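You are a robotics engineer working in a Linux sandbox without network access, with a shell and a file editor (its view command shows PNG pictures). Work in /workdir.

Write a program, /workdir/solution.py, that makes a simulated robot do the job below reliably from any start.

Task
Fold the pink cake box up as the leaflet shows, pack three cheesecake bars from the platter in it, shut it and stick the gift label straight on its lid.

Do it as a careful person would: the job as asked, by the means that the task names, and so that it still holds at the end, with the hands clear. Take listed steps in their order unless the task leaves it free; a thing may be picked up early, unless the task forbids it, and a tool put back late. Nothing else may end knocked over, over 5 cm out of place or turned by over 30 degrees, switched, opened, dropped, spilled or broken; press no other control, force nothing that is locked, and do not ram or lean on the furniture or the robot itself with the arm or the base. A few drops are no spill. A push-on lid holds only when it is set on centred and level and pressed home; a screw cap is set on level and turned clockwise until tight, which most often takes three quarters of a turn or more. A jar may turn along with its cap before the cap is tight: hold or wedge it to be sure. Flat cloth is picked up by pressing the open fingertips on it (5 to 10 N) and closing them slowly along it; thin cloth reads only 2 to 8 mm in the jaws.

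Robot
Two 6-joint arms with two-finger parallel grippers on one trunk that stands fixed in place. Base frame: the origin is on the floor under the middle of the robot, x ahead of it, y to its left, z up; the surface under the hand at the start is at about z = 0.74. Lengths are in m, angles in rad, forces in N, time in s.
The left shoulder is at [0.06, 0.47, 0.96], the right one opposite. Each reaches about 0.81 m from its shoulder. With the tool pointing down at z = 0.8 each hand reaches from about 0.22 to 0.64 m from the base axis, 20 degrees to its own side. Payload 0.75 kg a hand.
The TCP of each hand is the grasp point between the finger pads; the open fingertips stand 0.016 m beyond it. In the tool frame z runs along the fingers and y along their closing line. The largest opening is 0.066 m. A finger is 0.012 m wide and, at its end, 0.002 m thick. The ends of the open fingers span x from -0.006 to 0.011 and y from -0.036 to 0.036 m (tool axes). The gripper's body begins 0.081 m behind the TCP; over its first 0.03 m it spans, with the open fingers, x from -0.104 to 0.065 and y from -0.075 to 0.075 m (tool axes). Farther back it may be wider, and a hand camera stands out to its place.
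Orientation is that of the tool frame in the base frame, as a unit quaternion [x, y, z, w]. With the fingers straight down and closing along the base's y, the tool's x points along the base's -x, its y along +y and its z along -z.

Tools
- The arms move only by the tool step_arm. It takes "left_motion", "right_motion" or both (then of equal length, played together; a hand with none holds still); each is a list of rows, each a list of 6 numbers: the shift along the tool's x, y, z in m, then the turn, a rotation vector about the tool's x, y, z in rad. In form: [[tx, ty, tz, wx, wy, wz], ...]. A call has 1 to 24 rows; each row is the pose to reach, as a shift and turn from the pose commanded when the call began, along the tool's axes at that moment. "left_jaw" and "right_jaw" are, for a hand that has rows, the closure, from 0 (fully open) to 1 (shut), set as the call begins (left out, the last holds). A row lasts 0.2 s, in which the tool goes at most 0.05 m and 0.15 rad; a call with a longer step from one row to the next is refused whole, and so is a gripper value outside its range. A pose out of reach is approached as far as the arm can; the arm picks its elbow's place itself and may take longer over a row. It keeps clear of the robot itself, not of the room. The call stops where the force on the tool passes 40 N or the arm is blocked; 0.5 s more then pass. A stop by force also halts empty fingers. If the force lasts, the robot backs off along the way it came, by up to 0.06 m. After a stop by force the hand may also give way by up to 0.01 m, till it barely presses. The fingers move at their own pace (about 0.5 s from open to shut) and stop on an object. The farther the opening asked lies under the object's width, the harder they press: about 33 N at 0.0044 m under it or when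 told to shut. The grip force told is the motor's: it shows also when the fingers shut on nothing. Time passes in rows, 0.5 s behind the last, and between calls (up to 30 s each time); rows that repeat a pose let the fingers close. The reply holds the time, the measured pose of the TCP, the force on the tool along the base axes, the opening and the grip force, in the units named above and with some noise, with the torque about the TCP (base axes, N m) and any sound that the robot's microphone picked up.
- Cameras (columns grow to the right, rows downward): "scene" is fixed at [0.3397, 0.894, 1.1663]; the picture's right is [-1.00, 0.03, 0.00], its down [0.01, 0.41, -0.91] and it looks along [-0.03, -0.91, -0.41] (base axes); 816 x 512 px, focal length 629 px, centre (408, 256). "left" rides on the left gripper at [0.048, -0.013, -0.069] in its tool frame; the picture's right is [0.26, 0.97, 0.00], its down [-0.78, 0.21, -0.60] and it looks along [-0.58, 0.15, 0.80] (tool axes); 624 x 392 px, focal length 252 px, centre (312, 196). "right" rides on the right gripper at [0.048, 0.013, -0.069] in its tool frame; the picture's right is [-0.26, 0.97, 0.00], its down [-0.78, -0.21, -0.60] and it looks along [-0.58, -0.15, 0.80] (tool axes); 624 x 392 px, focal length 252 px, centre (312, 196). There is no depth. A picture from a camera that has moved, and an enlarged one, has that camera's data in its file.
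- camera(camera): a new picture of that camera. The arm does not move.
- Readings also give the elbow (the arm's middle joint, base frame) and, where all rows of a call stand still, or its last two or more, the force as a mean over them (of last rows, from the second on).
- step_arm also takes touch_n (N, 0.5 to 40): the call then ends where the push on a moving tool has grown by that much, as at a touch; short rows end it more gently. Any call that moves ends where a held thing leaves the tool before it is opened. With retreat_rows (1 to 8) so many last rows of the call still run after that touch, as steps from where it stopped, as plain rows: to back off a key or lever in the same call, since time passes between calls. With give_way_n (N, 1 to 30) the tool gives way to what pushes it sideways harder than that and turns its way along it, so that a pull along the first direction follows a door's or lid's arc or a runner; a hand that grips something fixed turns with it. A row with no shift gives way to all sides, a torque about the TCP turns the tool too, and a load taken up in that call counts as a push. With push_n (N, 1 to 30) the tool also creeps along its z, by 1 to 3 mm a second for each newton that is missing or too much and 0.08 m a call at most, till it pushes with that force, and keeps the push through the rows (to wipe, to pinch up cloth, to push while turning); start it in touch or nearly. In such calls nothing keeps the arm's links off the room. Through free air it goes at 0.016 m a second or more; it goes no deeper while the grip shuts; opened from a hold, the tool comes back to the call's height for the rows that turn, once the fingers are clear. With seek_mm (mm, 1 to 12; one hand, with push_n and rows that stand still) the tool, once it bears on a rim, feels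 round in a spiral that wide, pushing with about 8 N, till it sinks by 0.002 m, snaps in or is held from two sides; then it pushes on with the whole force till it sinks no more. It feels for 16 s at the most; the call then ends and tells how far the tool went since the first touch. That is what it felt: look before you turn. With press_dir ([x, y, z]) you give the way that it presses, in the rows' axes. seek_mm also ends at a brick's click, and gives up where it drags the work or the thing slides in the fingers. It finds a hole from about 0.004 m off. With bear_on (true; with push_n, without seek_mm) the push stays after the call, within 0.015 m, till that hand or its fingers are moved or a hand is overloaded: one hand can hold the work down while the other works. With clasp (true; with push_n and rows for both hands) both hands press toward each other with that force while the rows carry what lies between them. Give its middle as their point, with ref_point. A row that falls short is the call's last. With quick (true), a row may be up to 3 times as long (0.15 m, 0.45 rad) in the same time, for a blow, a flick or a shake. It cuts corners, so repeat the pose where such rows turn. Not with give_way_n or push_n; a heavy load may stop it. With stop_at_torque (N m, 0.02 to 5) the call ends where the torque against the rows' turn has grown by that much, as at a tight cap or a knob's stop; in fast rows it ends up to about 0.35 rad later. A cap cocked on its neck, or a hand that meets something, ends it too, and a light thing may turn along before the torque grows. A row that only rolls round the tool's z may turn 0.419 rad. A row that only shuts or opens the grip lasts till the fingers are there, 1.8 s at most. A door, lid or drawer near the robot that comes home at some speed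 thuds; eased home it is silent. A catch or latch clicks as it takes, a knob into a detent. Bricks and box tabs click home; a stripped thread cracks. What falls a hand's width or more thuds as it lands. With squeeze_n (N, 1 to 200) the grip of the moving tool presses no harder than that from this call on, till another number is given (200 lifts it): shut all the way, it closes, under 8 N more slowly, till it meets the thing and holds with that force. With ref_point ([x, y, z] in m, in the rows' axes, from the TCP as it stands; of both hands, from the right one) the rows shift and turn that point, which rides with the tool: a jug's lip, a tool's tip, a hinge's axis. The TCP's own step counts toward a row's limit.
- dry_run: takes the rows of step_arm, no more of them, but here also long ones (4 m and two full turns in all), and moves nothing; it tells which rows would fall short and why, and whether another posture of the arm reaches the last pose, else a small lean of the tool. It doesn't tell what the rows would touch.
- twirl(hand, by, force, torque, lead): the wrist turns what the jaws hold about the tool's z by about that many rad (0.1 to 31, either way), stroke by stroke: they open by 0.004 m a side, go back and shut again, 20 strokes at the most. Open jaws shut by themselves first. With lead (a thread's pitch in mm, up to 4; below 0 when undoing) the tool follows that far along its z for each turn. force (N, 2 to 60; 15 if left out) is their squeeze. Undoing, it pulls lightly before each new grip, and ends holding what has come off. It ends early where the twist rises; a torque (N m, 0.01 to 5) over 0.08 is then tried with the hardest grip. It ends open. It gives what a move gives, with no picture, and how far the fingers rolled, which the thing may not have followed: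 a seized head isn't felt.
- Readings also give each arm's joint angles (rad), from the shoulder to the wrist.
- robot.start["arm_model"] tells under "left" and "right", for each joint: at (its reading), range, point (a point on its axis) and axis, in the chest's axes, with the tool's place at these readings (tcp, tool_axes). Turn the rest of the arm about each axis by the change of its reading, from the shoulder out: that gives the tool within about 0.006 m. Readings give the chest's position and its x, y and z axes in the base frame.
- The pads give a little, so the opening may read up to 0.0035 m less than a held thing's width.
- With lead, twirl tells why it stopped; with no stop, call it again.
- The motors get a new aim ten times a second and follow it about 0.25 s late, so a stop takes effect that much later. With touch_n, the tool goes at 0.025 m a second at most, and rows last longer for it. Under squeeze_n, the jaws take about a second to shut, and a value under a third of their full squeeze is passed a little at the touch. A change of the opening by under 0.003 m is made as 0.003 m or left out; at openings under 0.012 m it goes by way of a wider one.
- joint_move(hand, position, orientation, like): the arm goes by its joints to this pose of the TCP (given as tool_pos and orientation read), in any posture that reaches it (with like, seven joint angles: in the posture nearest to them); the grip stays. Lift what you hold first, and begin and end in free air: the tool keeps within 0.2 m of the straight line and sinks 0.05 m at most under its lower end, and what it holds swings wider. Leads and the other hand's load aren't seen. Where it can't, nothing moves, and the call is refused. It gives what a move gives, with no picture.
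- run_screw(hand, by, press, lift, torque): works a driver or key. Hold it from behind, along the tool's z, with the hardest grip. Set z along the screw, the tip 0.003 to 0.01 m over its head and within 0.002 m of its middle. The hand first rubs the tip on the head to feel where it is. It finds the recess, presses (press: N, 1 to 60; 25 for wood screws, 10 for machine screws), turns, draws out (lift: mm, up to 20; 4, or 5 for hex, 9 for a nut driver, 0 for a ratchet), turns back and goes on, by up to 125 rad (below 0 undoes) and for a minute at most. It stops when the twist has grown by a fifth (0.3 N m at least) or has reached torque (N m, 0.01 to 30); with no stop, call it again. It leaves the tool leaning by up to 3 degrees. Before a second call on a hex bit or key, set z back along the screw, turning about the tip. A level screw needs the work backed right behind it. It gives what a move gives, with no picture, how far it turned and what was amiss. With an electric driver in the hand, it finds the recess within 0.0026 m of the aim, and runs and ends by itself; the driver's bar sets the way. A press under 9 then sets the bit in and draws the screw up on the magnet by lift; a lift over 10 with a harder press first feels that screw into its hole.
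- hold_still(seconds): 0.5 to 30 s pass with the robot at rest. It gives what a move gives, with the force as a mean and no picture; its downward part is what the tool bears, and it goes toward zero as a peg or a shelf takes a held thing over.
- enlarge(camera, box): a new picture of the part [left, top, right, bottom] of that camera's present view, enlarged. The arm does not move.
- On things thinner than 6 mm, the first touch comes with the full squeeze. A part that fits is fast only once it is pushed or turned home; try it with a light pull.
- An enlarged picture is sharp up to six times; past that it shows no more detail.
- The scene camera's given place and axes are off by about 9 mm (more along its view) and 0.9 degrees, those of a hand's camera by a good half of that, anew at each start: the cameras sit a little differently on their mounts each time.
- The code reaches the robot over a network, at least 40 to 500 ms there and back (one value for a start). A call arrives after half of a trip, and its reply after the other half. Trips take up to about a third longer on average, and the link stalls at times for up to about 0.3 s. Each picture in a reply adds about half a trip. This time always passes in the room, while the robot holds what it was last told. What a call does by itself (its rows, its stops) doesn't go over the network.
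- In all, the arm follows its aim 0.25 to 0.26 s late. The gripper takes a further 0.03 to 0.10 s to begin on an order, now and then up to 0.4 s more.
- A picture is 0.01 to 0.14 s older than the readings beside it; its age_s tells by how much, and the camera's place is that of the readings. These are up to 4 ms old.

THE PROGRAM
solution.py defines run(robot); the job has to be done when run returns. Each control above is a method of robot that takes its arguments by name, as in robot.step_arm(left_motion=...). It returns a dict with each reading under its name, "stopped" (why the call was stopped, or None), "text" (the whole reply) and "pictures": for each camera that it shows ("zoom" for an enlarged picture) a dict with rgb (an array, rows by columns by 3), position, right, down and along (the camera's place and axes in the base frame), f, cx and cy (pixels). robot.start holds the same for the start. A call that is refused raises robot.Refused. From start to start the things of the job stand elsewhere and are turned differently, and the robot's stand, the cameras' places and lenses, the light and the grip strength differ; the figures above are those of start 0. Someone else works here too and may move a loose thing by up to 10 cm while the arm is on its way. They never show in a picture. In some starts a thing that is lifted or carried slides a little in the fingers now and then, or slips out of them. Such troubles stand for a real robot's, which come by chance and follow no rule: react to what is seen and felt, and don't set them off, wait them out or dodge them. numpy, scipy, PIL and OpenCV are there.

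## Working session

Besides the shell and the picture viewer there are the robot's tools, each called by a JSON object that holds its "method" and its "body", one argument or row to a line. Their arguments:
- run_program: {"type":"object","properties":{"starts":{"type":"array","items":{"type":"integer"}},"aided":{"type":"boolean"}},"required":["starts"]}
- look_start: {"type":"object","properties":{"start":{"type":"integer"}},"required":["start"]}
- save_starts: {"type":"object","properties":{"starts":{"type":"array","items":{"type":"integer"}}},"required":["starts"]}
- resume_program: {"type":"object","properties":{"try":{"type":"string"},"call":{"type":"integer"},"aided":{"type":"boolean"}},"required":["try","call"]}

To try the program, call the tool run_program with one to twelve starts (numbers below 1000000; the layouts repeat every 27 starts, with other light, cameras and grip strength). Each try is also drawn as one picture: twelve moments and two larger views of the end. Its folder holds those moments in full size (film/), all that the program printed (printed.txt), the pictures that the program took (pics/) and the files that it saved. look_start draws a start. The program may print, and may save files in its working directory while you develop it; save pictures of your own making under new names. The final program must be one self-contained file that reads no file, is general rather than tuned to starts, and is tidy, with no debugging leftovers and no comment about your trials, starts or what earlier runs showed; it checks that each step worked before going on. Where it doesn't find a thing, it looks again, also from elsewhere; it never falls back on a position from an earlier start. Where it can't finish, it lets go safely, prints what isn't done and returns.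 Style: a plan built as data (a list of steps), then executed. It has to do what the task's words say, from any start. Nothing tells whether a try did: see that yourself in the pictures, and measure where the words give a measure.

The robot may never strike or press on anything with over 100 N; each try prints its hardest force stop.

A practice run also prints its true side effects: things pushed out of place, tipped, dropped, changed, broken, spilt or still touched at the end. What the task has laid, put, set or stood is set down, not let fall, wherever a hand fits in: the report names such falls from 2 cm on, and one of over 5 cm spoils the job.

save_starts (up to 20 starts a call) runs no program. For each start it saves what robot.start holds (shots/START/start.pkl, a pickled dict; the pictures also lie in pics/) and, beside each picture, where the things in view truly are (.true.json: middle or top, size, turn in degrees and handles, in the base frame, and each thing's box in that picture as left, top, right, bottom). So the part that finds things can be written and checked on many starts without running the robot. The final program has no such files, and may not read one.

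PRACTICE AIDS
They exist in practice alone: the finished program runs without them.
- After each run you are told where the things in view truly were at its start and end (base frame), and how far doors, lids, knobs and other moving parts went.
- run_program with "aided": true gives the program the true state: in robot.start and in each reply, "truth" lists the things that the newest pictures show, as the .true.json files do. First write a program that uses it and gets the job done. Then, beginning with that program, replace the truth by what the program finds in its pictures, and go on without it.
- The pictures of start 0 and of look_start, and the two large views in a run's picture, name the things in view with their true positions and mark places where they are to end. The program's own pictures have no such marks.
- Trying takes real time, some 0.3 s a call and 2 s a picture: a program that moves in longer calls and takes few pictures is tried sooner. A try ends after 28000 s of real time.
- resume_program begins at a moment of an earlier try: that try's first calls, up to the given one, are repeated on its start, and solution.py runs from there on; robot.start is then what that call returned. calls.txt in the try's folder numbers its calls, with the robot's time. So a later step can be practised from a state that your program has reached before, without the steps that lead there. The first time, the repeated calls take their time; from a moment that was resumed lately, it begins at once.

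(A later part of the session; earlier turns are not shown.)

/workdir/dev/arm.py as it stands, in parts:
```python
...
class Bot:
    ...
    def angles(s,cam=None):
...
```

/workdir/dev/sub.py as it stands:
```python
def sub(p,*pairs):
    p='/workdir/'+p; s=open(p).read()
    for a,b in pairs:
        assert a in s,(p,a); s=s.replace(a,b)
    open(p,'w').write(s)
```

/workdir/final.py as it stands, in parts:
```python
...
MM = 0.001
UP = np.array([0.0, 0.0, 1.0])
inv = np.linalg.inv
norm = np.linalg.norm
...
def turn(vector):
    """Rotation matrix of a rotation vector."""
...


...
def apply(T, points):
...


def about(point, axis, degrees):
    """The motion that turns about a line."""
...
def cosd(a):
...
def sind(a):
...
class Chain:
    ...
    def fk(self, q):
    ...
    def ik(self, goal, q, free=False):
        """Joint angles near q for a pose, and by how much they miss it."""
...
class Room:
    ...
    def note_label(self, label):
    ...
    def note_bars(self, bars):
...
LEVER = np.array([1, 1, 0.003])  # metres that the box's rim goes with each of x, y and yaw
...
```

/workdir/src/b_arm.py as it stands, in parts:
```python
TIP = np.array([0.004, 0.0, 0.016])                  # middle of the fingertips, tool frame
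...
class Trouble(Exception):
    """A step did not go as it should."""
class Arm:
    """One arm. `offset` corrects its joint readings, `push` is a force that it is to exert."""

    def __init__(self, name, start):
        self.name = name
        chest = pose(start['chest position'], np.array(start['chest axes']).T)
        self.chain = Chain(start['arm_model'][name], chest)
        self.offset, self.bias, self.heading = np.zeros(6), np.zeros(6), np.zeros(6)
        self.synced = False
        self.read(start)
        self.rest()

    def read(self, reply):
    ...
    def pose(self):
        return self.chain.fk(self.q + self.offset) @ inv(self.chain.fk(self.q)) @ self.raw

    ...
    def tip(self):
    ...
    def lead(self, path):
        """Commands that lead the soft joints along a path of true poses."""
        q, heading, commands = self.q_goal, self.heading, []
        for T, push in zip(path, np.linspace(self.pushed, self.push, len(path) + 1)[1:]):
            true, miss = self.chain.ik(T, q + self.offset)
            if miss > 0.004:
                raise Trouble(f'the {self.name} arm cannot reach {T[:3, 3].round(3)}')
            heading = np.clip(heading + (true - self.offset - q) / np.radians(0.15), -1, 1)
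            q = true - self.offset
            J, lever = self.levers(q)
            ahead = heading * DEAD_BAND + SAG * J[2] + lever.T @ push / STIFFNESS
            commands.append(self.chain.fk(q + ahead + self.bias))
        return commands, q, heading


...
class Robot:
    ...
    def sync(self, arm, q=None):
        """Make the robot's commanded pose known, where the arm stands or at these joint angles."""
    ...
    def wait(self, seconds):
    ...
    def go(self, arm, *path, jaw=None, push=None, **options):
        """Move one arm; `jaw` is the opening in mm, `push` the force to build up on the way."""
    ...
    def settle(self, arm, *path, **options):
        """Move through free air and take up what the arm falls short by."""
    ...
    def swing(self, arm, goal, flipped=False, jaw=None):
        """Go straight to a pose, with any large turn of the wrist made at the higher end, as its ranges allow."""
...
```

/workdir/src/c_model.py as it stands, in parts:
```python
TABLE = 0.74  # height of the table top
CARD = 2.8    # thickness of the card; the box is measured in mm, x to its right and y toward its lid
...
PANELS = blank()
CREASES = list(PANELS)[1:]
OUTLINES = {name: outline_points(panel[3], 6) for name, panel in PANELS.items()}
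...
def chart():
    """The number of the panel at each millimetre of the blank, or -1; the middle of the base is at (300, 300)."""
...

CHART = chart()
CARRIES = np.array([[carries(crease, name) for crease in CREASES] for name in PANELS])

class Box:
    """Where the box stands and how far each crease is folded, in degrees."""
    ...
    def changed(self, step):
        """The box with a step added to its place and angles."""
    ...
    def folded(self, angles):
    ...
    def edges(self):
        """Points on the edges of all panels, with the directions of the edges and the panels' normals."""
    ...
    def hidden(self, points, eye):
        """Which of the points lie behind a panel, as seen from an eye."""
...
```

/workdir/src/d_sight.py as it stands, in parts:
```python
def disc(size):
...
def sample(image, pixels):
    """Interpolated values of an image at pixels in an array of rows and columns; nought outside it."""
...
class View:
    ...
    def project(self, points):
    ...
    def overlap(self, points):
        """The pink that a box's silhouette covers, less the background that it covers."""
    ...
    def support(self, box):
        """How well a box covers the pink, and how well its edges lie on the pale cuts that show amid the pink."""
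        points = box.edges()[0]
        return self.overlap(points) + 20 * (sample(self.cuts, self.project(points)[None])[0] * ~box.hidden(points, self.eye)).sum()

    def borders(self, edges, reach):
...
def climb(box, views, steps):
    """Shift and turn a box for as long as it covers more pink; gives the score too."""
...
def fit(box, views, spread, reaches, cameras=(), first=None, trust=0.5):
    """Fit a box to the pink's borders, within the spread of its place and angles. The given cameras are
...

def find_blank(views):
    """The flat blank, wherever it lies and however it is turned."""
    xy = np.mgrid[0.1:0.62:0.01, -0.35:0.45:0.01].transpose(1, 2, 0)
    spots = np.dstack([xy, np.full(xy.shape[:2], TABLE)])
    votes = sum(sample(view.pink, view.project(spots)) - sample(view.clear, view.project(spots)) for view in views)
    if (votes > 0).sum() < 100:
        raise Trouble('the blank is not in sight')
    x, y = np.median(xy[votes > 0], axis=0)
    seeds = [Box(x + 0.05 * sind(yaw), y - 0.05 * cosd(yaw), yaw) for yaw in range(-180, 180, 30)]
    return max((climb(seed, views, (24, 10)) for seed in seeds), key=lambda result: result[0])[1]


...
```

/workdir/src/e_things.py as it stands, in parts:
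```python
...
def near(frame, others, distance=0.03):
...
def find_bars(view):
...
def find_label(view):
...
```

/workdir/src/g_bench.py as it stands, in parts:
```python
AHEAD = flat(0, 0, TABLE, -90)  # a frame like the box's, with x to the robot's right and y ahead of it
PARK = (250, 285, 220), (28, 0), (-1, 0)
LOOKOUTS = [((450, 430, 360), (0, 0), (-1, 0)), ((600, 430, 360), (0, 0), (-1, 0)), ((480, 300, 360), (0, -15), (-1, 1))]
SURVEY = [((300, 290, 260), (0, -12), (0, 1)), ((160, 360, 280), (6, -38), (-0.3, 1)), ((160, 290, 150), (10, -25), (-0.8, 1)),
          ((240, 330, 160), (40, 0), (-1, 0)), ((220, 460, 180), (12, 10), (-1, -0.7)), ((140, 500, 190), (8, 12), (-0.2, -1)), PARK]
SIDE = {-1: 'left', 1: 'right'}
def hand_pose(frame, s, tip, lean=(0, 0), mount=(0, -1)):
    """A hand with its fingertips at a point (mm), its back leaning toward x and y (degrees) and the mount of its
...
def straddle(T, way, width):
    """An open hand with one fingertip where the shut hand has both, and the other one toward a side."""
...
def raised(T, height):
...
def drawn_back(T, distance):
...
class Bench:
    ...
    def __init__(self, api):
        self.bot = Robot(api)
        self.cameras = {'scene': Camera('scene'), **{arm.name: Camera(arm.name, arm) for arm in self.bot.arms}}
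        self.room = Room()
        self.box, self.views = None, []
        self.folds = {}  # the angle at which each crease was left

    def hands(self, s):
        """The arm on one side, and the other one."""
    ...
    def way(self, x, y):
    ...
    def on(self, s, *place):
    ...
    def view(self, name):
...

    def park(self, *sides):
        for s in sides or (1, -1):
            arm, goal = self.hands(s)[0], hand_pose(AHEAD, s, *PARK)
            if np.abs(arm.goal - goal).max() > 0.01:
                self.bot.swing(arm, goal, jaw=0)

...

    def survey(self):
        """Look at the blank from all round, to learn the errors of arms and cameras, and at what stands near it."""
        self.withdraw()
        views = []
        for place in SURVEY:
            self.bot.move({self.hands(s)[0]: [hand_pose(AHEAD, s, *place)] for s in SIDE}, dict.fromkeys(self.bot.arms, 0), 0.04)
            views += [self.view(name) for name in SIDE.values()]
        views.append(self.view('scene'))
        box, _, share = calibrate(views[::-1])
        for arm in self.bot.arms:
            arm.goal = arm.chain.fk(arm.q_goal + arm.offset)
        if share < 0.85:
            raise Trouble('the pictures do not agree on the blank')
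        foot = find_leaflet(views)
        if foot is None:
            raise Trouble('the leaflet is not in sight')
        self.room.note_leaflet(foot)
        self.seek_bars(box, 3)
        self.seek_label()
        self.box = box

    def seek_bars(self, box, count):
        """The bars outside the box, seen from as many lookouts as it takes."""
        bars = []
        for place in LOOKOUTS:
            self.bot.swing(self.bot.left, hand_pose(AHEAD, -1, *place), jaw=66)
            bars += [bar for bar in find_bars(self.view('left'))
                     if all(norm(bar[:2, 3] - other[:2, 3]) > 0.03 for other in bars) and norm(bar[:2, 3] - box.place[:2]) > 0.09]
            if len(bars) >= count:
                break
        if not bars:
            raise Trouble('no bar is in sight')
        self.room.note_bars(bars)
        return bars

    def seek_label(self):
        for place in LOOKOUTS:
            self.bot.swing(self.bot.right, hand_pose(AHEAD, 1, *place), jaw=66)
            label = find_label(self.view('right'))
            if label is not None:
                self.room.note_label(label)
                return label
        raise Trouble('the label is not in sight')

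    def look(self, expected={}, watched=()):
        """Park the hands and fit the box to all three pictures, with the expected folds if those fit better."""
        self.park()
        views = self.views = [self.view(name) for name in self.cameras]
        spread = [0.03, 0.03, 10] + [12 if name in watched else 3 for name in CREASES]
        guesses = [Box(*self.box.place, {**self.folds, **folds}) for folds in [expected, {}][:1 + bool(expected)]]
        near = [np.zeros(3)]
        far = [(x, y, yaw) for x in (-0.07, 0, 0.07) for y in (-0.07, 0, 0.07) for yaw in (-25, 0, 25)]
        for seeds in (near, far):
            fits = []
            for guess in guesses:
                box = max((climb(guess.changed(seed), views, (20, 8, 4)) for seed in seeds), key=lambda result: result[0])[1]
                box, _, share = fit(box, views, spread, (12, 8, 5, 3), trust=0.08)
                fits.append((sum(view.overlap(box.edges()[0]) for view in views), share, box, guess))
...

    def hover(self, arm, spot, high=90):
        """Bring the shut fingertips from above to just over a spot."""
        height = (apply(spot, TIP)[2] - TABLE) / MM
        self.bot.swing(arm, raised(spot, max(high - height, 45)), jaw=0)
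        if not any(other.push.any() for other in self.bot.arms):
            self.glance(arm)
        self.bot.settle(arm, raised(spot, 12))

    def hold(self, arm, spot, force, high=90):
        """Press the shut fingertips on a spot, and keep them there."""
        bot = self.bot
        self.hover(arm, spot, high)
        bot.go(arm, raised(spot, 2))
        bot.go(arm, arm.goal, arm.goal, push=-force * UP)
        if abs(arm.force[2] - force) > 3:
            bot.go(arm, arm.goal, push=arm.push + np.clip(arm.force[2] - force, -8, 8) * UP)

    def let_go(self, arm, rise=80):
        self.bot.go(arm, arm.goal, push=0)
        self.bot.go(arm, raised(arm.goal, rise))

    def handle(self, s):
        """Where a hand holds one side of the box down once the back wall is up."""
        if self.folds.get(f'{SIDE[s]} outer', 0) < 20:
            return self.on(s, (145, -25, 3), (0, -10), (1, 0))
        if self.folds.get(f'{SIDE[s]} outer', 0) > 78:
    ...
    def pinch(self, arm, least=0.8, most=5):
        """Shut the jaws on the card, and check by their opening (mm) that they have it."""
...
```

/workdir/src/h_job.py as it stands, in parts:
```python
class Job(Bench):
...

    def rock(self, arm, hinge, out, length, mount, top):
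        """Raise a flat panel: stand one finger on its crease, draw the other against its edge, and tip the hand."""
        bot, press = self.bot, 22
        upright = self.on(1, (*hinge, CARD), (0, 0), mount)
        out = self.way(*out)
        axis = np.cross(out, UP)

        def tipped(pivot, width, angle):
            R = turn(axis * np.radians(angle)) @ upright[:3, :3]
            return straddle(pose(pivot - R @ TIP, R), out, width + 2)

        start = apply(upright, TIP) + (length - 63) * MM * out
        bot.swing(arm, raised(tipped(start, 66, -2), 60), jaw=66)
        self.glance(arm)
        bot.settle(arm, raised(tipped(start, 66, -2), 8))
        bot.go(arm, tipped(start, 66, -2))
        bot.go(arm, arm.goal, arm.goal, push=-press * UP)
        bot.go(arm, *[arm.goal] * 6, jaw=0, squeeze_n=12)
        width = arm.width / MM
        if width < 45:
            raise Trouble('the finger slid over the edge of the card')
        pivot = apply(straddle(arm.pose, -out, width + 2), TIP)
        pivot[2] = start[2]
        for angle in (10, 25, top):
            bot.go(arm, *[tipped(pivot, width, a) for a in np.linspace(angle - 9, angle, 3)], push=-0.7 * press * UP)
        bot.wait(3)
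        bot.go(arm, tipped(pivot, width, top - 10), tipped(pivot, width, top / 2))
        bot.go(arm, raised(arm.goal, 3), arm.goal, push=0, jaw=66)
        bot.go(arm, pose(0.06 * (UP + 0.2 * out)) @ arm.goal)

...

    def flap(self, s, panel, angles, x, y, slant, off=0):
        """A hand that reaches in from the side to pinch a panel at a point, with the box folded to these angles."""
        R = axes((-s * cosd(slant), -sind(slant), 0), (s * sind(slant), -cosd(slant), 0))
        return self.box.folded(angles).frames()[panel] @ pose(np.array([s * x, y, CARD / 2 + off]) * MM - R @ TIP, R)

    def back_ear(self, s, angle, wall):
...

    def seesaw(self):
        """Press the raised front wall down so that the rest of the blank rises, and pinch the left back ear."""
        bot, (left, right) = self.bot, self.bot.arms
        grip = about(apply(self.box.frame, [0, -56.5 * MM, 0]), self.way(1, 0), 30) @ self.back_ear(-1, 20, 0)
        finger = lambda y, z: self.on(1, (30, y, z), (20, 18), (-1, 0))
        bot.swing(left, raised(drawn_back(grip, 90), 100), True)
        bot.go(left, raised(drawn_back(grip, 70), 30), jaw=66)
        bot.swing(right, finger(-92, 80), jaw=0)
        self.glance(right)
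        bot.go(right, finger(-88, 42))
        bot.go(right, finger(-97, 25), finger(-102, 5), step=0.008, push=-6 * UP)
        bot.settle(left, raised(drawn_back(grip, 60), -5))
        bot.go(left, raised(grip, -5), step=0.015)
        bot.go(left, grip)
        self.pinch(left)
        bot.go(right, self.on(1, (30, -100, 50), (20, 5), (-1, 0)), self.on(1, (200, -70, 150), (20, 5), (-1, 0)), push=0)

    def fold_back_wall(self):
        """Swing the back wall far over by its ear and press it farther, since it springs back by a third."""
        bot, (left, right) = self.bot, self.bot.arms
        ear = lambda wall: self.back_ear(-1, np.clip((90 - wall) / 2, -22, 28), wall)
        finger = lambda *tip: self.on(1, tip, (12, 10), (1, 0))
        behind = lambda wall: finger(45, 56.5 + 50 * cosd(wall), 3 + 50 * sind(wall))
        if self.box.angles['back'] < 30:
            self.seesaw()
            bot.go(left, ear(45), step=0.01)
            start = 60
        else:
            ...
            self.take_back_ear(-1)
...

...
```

View /tmp/m.png

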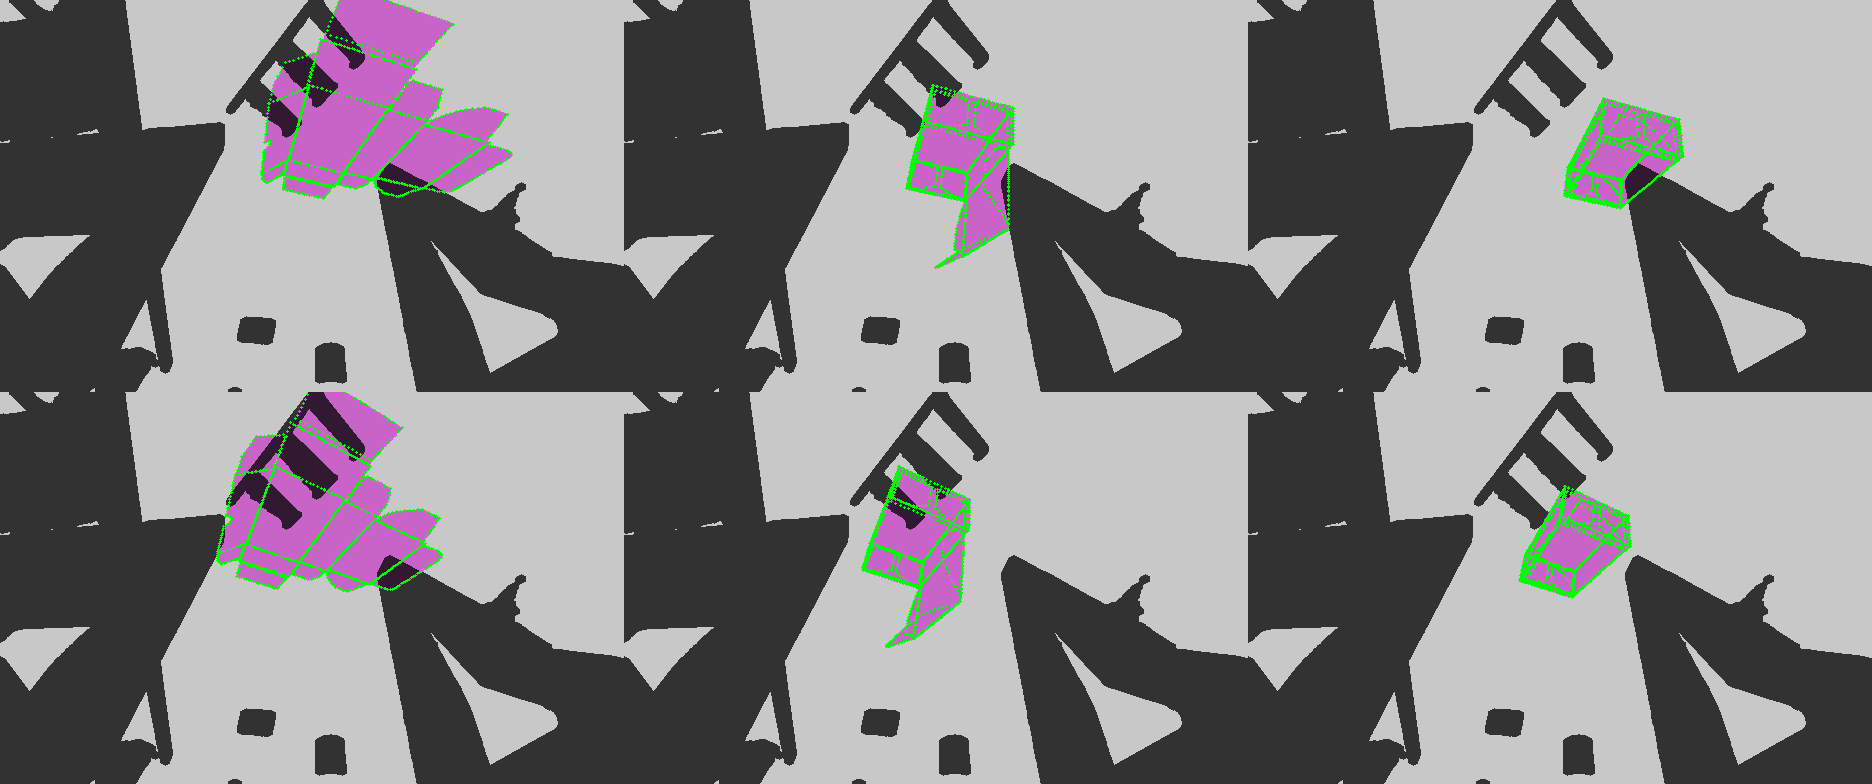

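```bash
cd /workdir; python3 - <<'E'
import sys; sys.path.insert(0,'dev')
from sub import sub
sub('src/b_arm.py',
('''`offset` corrects its joint readings, `push` is a force that it is to exert."""''','''`offset` corrects its joint readings and `lift` its height; `push` is a force that it is to exert."""'''),
("        self.synced = False\n        self.read(start)","        self.lift, self.synced = 0, False\n        self.read(start)"),
("        return self.chain.fk(self.q + self.offset) @ inv(","        return pose(UP * self.lift) @ self.chain.fk(self.q + self.offset) @ inv("),
("self.chain.ik(T, q + self.offset)","self.chain.ik(pose(-UP * self.lift) @ T, q + self.offset)"))
sub('src/c_model.py',
("CHART = chart()\n",'''def cut_edges():
    """Which of the outlines' points lie on a cut edge and not on a crease."""
    points, ways = (np.vstack(part) for part in zip(*OUTLINES.values()))
    x, y, _ = np.round([points / MM + 300 + s * np.cross(ways, UP) for s in (-2, 2)]).astype(int).T
    parents = np.array([-1] + [list(PANELS).index(PANELS[name][0]) for name in CREASES] + [-2])
    a, b = np.sort(CHART[y, x]).T
    return (a < 0) | (a != b) & (parents[b] != a)


CHART = chart()
CUT = cut_edges()
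'''))
sub('src/d_sight.py',
("""        points = box.edges()[0]
        return self.overlap(points) + 20 * (sample(self.cuts, self.project(points)[None])[0] * ~box.hidden(points, self.eye)).sum()
""","""        points, drawn = box.edges()[0], np.zeros(self.shape, np.uint8)
        seen = points[CUT][~box.hidden(points[CUT], self.eye)]
        columns, rows = np.clip(np.round(self.project(seen)), 0, np.array(self.shape[::-1]) - 1).astype(int).T
        drawn[rows, columns] = 1
        return self.overlap(points) + 2 * float(np.vdot(self.cuts, cv2.dilate(drawn, disc(5))))
"""),
("def find_blank(views):",'''def measure(guess, views, watched, shifts):
    """The box near a guess, with the watched creases at whatever angles the views support best.
    Gives that support, the box, and the share of its silhouette that lies on a border."""
    support = lambda box: sum(view.support(box) for view in views)
    spread = lambda free: [0.03, 0.03, 10] + [free if name in watched else 3 for name in CREASES]
    box = max((climb(guess.changed(shift), views, (20, 8, 4)) for shift in shifts), key=lambda result: result[0])[1]
    box = fit(box, views, spread(12), (12, 8, 5), trust=0.08)[0]
    for name in watched:
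        trials = [box] + [box.folded({name: angle}) for angle in range(-20, 97, 4)]
        box = max(trials, key=lambda trial: support(trial) - 0.15 * abs(trial.angles[name] - guess.angles[name]))
    box, _, share = fit(box, views, spread(5), (5, 3), trust=0.08)
    return support(box), box, share


def find_blank(views):'''))
s=open('src/g_bench.py').read()
def swap(s,a,b,new):
    i=s.index(a); j=s.index(b,i); return s[:i]+new+s[j:]
s=swap(s,"PARK =","SURVEY =",'''PARK = (250, 295, 230), (27, -2), (-1, 0)
VIEWPOINTS = [PARK, ((330, 380, 330), (25, 0), (-1, 0)), ((230, 260, 340), (10, -10), (-1, 1))]
LOOKOUTS = [((y, 430, 360), (0, 0), (-1, 0)) for y in (450, 540, 630, 360)] + [((450, x, 360), (0, -10), (-0.5, 1)) for x in (260, 400)]
''')
s=swap(s,"    def park(","    def survey(",'''    def park(self, *sides, place=PARK):
        for s in sides or (1, -1):
            arm, goal = self.hands(s)[0], hand_pose(AHEAD, s, *place)
            if np.abs(arm.goal - goal).max() > 0.01 or arm.width < 0.06:
                self.bot.swing(arm, goal, jaw=66)

    def withdraw(self):
        """Let go of the card and draw back whichever hand is near it, one that holds it down last."""
        for arm in sorted(self.bot.arms, key=lambda arm: -arm.push[2]):
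            try:
                self.bot.sync(arm)
                if arm.tip[2] < TABLE + 0.215:
                    self.bot.go(arm, *[arm.goal] * 3, jaw=66 * (arm.width > MM), squeeze_n=200)
                    self.bot.go(arm, raised(drawn_back(arm.goal, 55), 15), step=0.015)
                    self.bot.go(arm, raised(arm.goal, max(0, 130 - (arm.tip[2] - TABLE) / MM)))
            except (Trouble, self.bot.api.Refused):
                arm.synced = False

''')
s=swap(s,"        self.seek_bars(box, 3)","    def hover(",'''        self.seek_bars(box, 3)
        self.seek_label()
        self.box = box

    def seek_bars(self, box, count):
        """The bars outside the box, seen from as many lookouts as it takes."""
        bars = []
        for place in LOOKOUTS:
            self.bot.swing(self.bot.left, hand_pose(AHEAD, -1, *place), jaw=0)
            bars += [bar for bar in find_bars(self.view('left')) if not near(bar, bars) and not near(bar, [box.frame], 0.09)]
            if len(bars) >= count:
                break
        if not bars:
            raise Trouble('no bar is in sight')
        self.room.note_bars(bars)
        return bars

    def seek_label(self):
        for place in LOOKOUTS:
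            self.bot.swing(self.bot.right, hand_pose(AHEAD, 1, *place), jaw=66)
            for label in find_label(self.view('right')):
                self.room.note_label(label)
                return label
        raise Trouble('the label is not in sight')

    def look(self, expected={}, watched=(), likely=True):
        """Park the hands and fit the box to all three pictures, with the expected folds or the former ones.
        Where the pictures can hardly tell those apart, it counts whether the expected ones are likely."""
        guesses = [Box(*self.box.place, {**self.folds, **folds}) for folds in [expected, {}][:1 + bool(expected)]]
        far = [(x, y, yaw) for x in (-0.07, 0, 0.07) for y in (-0.07, 0, 0.07) for yaw in (-25, 0, 25)]
        for place in VIEWPOINTS:
            self.park(place=place)
            self.views = [self.view(name) for name in self.cameras]
            for shifts, enough in (([(0, 0, 0)], 0.7), (far, 0.55)):
                results = [measure(guess, self.views, watched, shifts) for guess in guesses]
                best = np.argmax([result[0] for result in results] + np.array([12 if likely else -12, 0])[:len(results)])
                _, box, share = results[best]
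                if share > enough:
                    self.box, self.checked = box, False
                    self.folds = {**guesses[best].angles, **{name: box.angles[name] for name in watched}}
                    return
        raise Trouble('the box does not look as it should')

    def glance(self, arm):
        """Make sure, just before it is first touched, that the box is where it was."""
        if not self.checked:
            self.checked = True
            box = climb(self.box, [self.view(arm.name), self.view('scene')], (20, 8))[1]
            if norm((box.place - self.box.place) * LEVER) > 0.018:
                raise Trouble('the box has been moved')

''')
open('src/g_bench.py','w').write(s)
sub('src/g_bench.py',
("        self.box, self.views = None, []\n","        self.box, self.views, self.checked = None, [], False\n"),
("""        if not any(other.push.any() for other in self.bot.arms):
            self.glance(arm)
""","        self.glance(arm)\n"),
("""            bot.go(arm, arm.goal, push=arm.push + np.clip(arm.force[2] - force, -8, 8) * UP)
""","""            bot.go(arm, arm.goal, push=arm.push + np.clip(arm.force[2] - force, -8, 8) * UP)
        if apply(spot, TIP)[2] < TABLE + 0.005:
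            self.note_height(arm, CARD)

    def note_height(self, arm, height):
        \"\"\"Correct an arm's reading of its height while its fingertips press on a surface at a known one (mm).\"\"\"
        error = TABLE + height * MM - arm.tip[2]
        if abs(error) < 0.005 and arm.force[2] > 5:
            arm.lift += error
"""))
s=open('src/h_job.py').read()
s=swap(s,"    def rock(","    def flap(",'''    def rock(self, arm, hinge, out, length, mount, start, top):
        """Raise a panel from one angle to another: stand one finger on its crease, draw the other against its
        edge, and tip the hand. A panel that is already raised may also ride up that finger."""
        bot, press = self.bot, 22
        upright = self.on(1, (*hinge, CARD), (0, 0), mount)
        out = self.way(*out)
        axis = np.cross(out, UP)

        def tipped(pivot, angle, width=None):
            R = turn(axis * np.radians(angle)) @ upright[:3, :3]
            return straddle(pose(pivot - R @ TIP, R), out, (width or arm.width / MM) + 2)

        foot = apply(upright, TIP) + (length * cosd(min(start, 30)) - 63) * MM * out
        bot.swing(arm, raised(tipped(foot, -2, 66), 60), jaw=66)
        self.glance(arm)
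        bot.settle(arm, raised(tipped(foot, -2, 66), 8))
        bot.go(arm, tipped(foot, -2, 66))
        bot.go(arm, arm.goal, arm.goal, push=-press * UP)
        bot.go(arm, *[arm.goal] * 6, jaw=38, squeeze_n=12)
        if arm.width < 0.045 and start < 8:
            raise Trouble('the finger slid over the edge of the card')
        pivot, angle = np.r_[apply(straddle(arm.pose, -out, arm.width / MM + 2), TIP)[:2], foot[2]], 0
        for _ in range(4):
            ridden = 0 if start < 8 else np.degrees(np.arccos(min(arm.width / MM / length, cosd(start))))
            more = np.clip(min(top - ridden, 50) - angle, 0, 14)
            if more > 2:
                bot.go(arm, *[tipped(pivot, angle + t * more) for t in (1 / 3, 2 / 3, 1)], push=-0.7 * press * UP)
                angle += more
        bot.wait(3)
        bot.go(arm, tipped(pivot, 0.75 * angle), tipped(pivot, 0.5 * angle))
        bot.go(arm, raised(arm.goal, 3), arm.goal, arm.goal, push=0, jaw=66, squeeze_n=200)
        bot.go(arm, pose(0.06 * (UP + 0.2 * out)) @ arm.goal)

    def rock_front(self):
        self.rock(self.bot.right, (58, -56.5), (0, -1), 63, (-1, 0), self.box.angles['front'], 80)

    def rock_side(self, s):
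        self.rock(self.hands(s)[0], (s * 163.2, -10), (s, 0), 61, (0, -1), self.box.angles[f'{SIDE[s]} inner'], 45)

''')
s=swap(s,"    def seesaw(","    def fold_back_wall(",'''    def seesaw(self):
        """Press the raised front wall down so that the rest of the blank rises, and pinch the left back ear."""
        bot, (left, right), front = self.bot, self.bot.arms, self.box.angles['front']
        tilted = lambda tilt: about(apply(self.box.frame, [0, -56.5 * MM, 0]), self.way(1, 0), tilt)
        finger = lambda y, z: self.on(1, (30, y, z), (20, 18), (-1, 0))
        y, z, ear = -56.5 - 45 * cosd(front), 45 * sind(front), self.back_ear(-1, 20, 0)
        bot.swing(left, raised(drawn_back(tilted(25) @ ear, 90), 110), True)
        bot.go(left, raised(drawn_back(tilted(25) @ ear, 80), 40), jaw=66)
        bot.swing(right, finger(y - 3, z + 48), jaw=0)
        self.glance(right)
        bot.go(right, finger(y, z + 10))
        bot.go(right, finger(y / 3 - 68, 0.75 * z), finger(-102, 5), step=0.008, push=-6 * UP)
        views = [self.view('left'), self.view('scene')]
        tilt = max(range(50), key=lambda tilt: sum(
            view.overlap(apply(tilted(tilt), self.box.folded({'front': tilt}).edges()[0])) for view in views))
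        if tilt < 9:
            raise Trouble('the blank did not rise')
        grip = tilted(max(tilt, 20)) @ ear
        bot.settle(left, drawn_back(grip, 60))
        bot.go(left, grip, step=0.015)
        self.pinch(left)
        bot.go(right, self.on(1, (30, -100, 50), (20, 5), (-1, 0)), self.on(1, (200, -70, 150), (20, 5), (-1, 0)), push=0)

''')
open('src/h_job.py','w').write(s)
E
grep -n 'def crease_side' -A 32 src/h_job.py | head -5; grep -n 'def peel' -A 25 src/exp.py; grep -n 'def stick' -A 32 src/exp.py
```

```text
165:    def crease_side(self, s):
166-        """Swing a side wall up by its raised end, then pinch it at its top and bend that over."""
167-        bot, (arm, other) = self.bot, self.hands(s)
168-        finger = lambda x, z, width: self.across(s, x, -8, z, (0, 0), width)
169-
386:    def peel(self):
387-        b = self.bot; L, R = b.arms
388-        t = THINGS['gift label']; lab = pose(t['centre'], turn(UP * np.radians(t['yaw'])))
389-        G = lambda y, z, down, back=0: lab @ pose(np.array([0, y, z]) * MM, axes((0, cosd(down), -sind(down)), (1, 0, 0))) @ pose(-TIP - [0, 0, back * MM])
390-        b.swing(R, G(-33, 0, 45, 60), jaw=28); b.settle(R, G(-33, 0, 45, 25)); b.settle(R, G(-33, 0, 45), step=0.01); self.lsee()
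391-        b.go(R, *[R.goal] * 4, jaw=0, squeeze_n=200); self.lsee()
392-        b.go(R, G(-31, 15, 40), step=0.005); self.lsee()
393-        b.go(R, G(-28, 35, 30), step=0.005); self.lsee()
394-        b.go(R, G(-28, 65, 30), step=0.005); self.lsee([480, 240, 816, 450])
395-        b.go(R, G(-50, 100, 30), step=0.01); self.lsee([440, 200, 776, 410]); b.api.camera(camera='right')
396-
397-    def stick(self):
398-        b = self.bot; L, R = b.arms; self.locate()
399-        lab = self.box @ pose(np.array([20, 0, 66]) * MM); box = [250, 230, 520, 400]
400-        G = lambda y, z, down, back=0: lab @ pose(np.array([0, y, z]) * MM, axes((0, cosd(down), -sind(down)), (1, 0, 0))) @ pose(-TIP - [0, 0, back * MM])
401-        def see():
402-            self.lsee(box); print('      ', (apply(inv(lab), THINGS['gift label']['centre']) / MM).round(), (apply(inv(lab), R.tip) / MM).round(), THINGS['pink cake box']['centre'], THINGS['pink cake box']['yaw'])
403-        b.go(R, G(-25, 90, 25), step=0.02); b.settle(R, G(-22, 55, 25)); see()
404-        b.go(R, G(-22, 38, 25), step=0.004); see()
405-        b.go(R, G(-27, 22, 28), G(-30, 9, 35), step=0.004); see()
406-        self.hold(L, 15, 20, (-30, 0), (-1, 0), force=10, z=68); see()
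407-        b.go(R, R.goal, R.goal, jaw=12); see()
408-        b.go(R, G(-45, 6, 35), G(-62, 6, 35), step=0.004, push=self.way(0, -3, 0)); see()
409-        b.go(R, G(-62, 40, 40), push=0); see(); self.park(1)
410-        P = lambda y, z: self.at((20, y, 66 + z), (-10, 0), (-1, 0))
411-        b.go(L, L.goal, push=0); b.go(L, P(20, 12))
397:    def stick(self):
398-        b = self.bot; L, R = b.arms; self.locate()
399-        lab = self.box @ pose(np.array([20, 0, 66]) * MM); box = [250, 230, 520, 400]
400-        G = lambda y, z, down, back=0: lab @ pose(np.array([0, y, z]) * MM, axes((0, cosd(down), -sind(down)), (1, 0, 0))) @ pose(-TIP - [0, 0, back * MM])
401-        def see():
402-            self.lsee(box); print('      ', (apply(inv(lab), THINGS['gift label']['centre']) / MM).round(), (apply(inv(lab), R.tip) / MM).round(), THINGS['pink cake box']['centre'], THINGS['pink cake box']['yaw'])
403-        b.go(R, G(-25, 90, 25), step=0.02); b.settle(R, G(-22, 55, 25)); see()
404-        b.go(R, G(-22, 38, 25), step=0.004); see()
405-        b.go(R, G(-27, 22, 28), G(-30, 9, 35), step=0.004); see()
406-        self.hold(L, 15, 20, (-30, 0), (-1, 0), force=10, z=68); see()
407-        b.go(R, R.goal, R.goal, jaw=12); see()
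408-        b.go(R, G(-45, 6, 35), G(-62, 6, 35), step=0.004, push=self.way(0, -3, 0)); see()
409-        b.go(R, G(-62, 40, 40), push=0); see(); self.park(1)
410-        P = lambda y, z: self.at((20, y, 66 + z), (-10, 0), (-1, 0))
411-        b.go(L, L.goal, push=0); b.go(L, P(20, 12))
412-        for y in (37, 7, -7, -22, -37):
413-            b.go(L, P(y, 12), P(y, 0), push=0, step=0.008); b.go(L, L.goal, push=-6 * UP); print(L.force.round(), end=''); b.go(L, P(y, 12), push=0)
414-        b.go(L, P(0, 80)); see(); self.park(-1); b.wait(10); see()
415-
416-TUCK_FLIP = True; WING_FLIP = True
417-PLAN = [('setup',), ('shift', 0.36, 0, -90)] * 3 + [('front2',), ('side_rock', -1), ('side_rock', 1), ('park', -1), ('seesaw',), ('back_wall',), ('fold_back_ear', -1), ('fold_back_ear', 1), ('front_push',), ('fold_front_ear', -1), ('fold_front_ear', 1), ('lift_side', -1), ('crease_top', -1), ('roll', -1), ('seat', -1), ('press_top', -1), ('lift_side', 1), ('crease_top', 1), ('roll', 1), ('seat', 1), ('press_top', 1)]
418-PLAN += [('clear',), ('pack', -28), ('pack', 28), ('spread',), ('pack', 0)]
419-PLAN += [('fold_tuck',), ('turn_wing', 1), ('squeeze_wing', 1), ('turn_wing', -1), ('squeeze_wing', -1)]
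420-PLAN += [('close',)]
421-PLAN += [('label_look',)]
422-PLAN += [('peel',)]
423-PLAN += [('stick',)]
```

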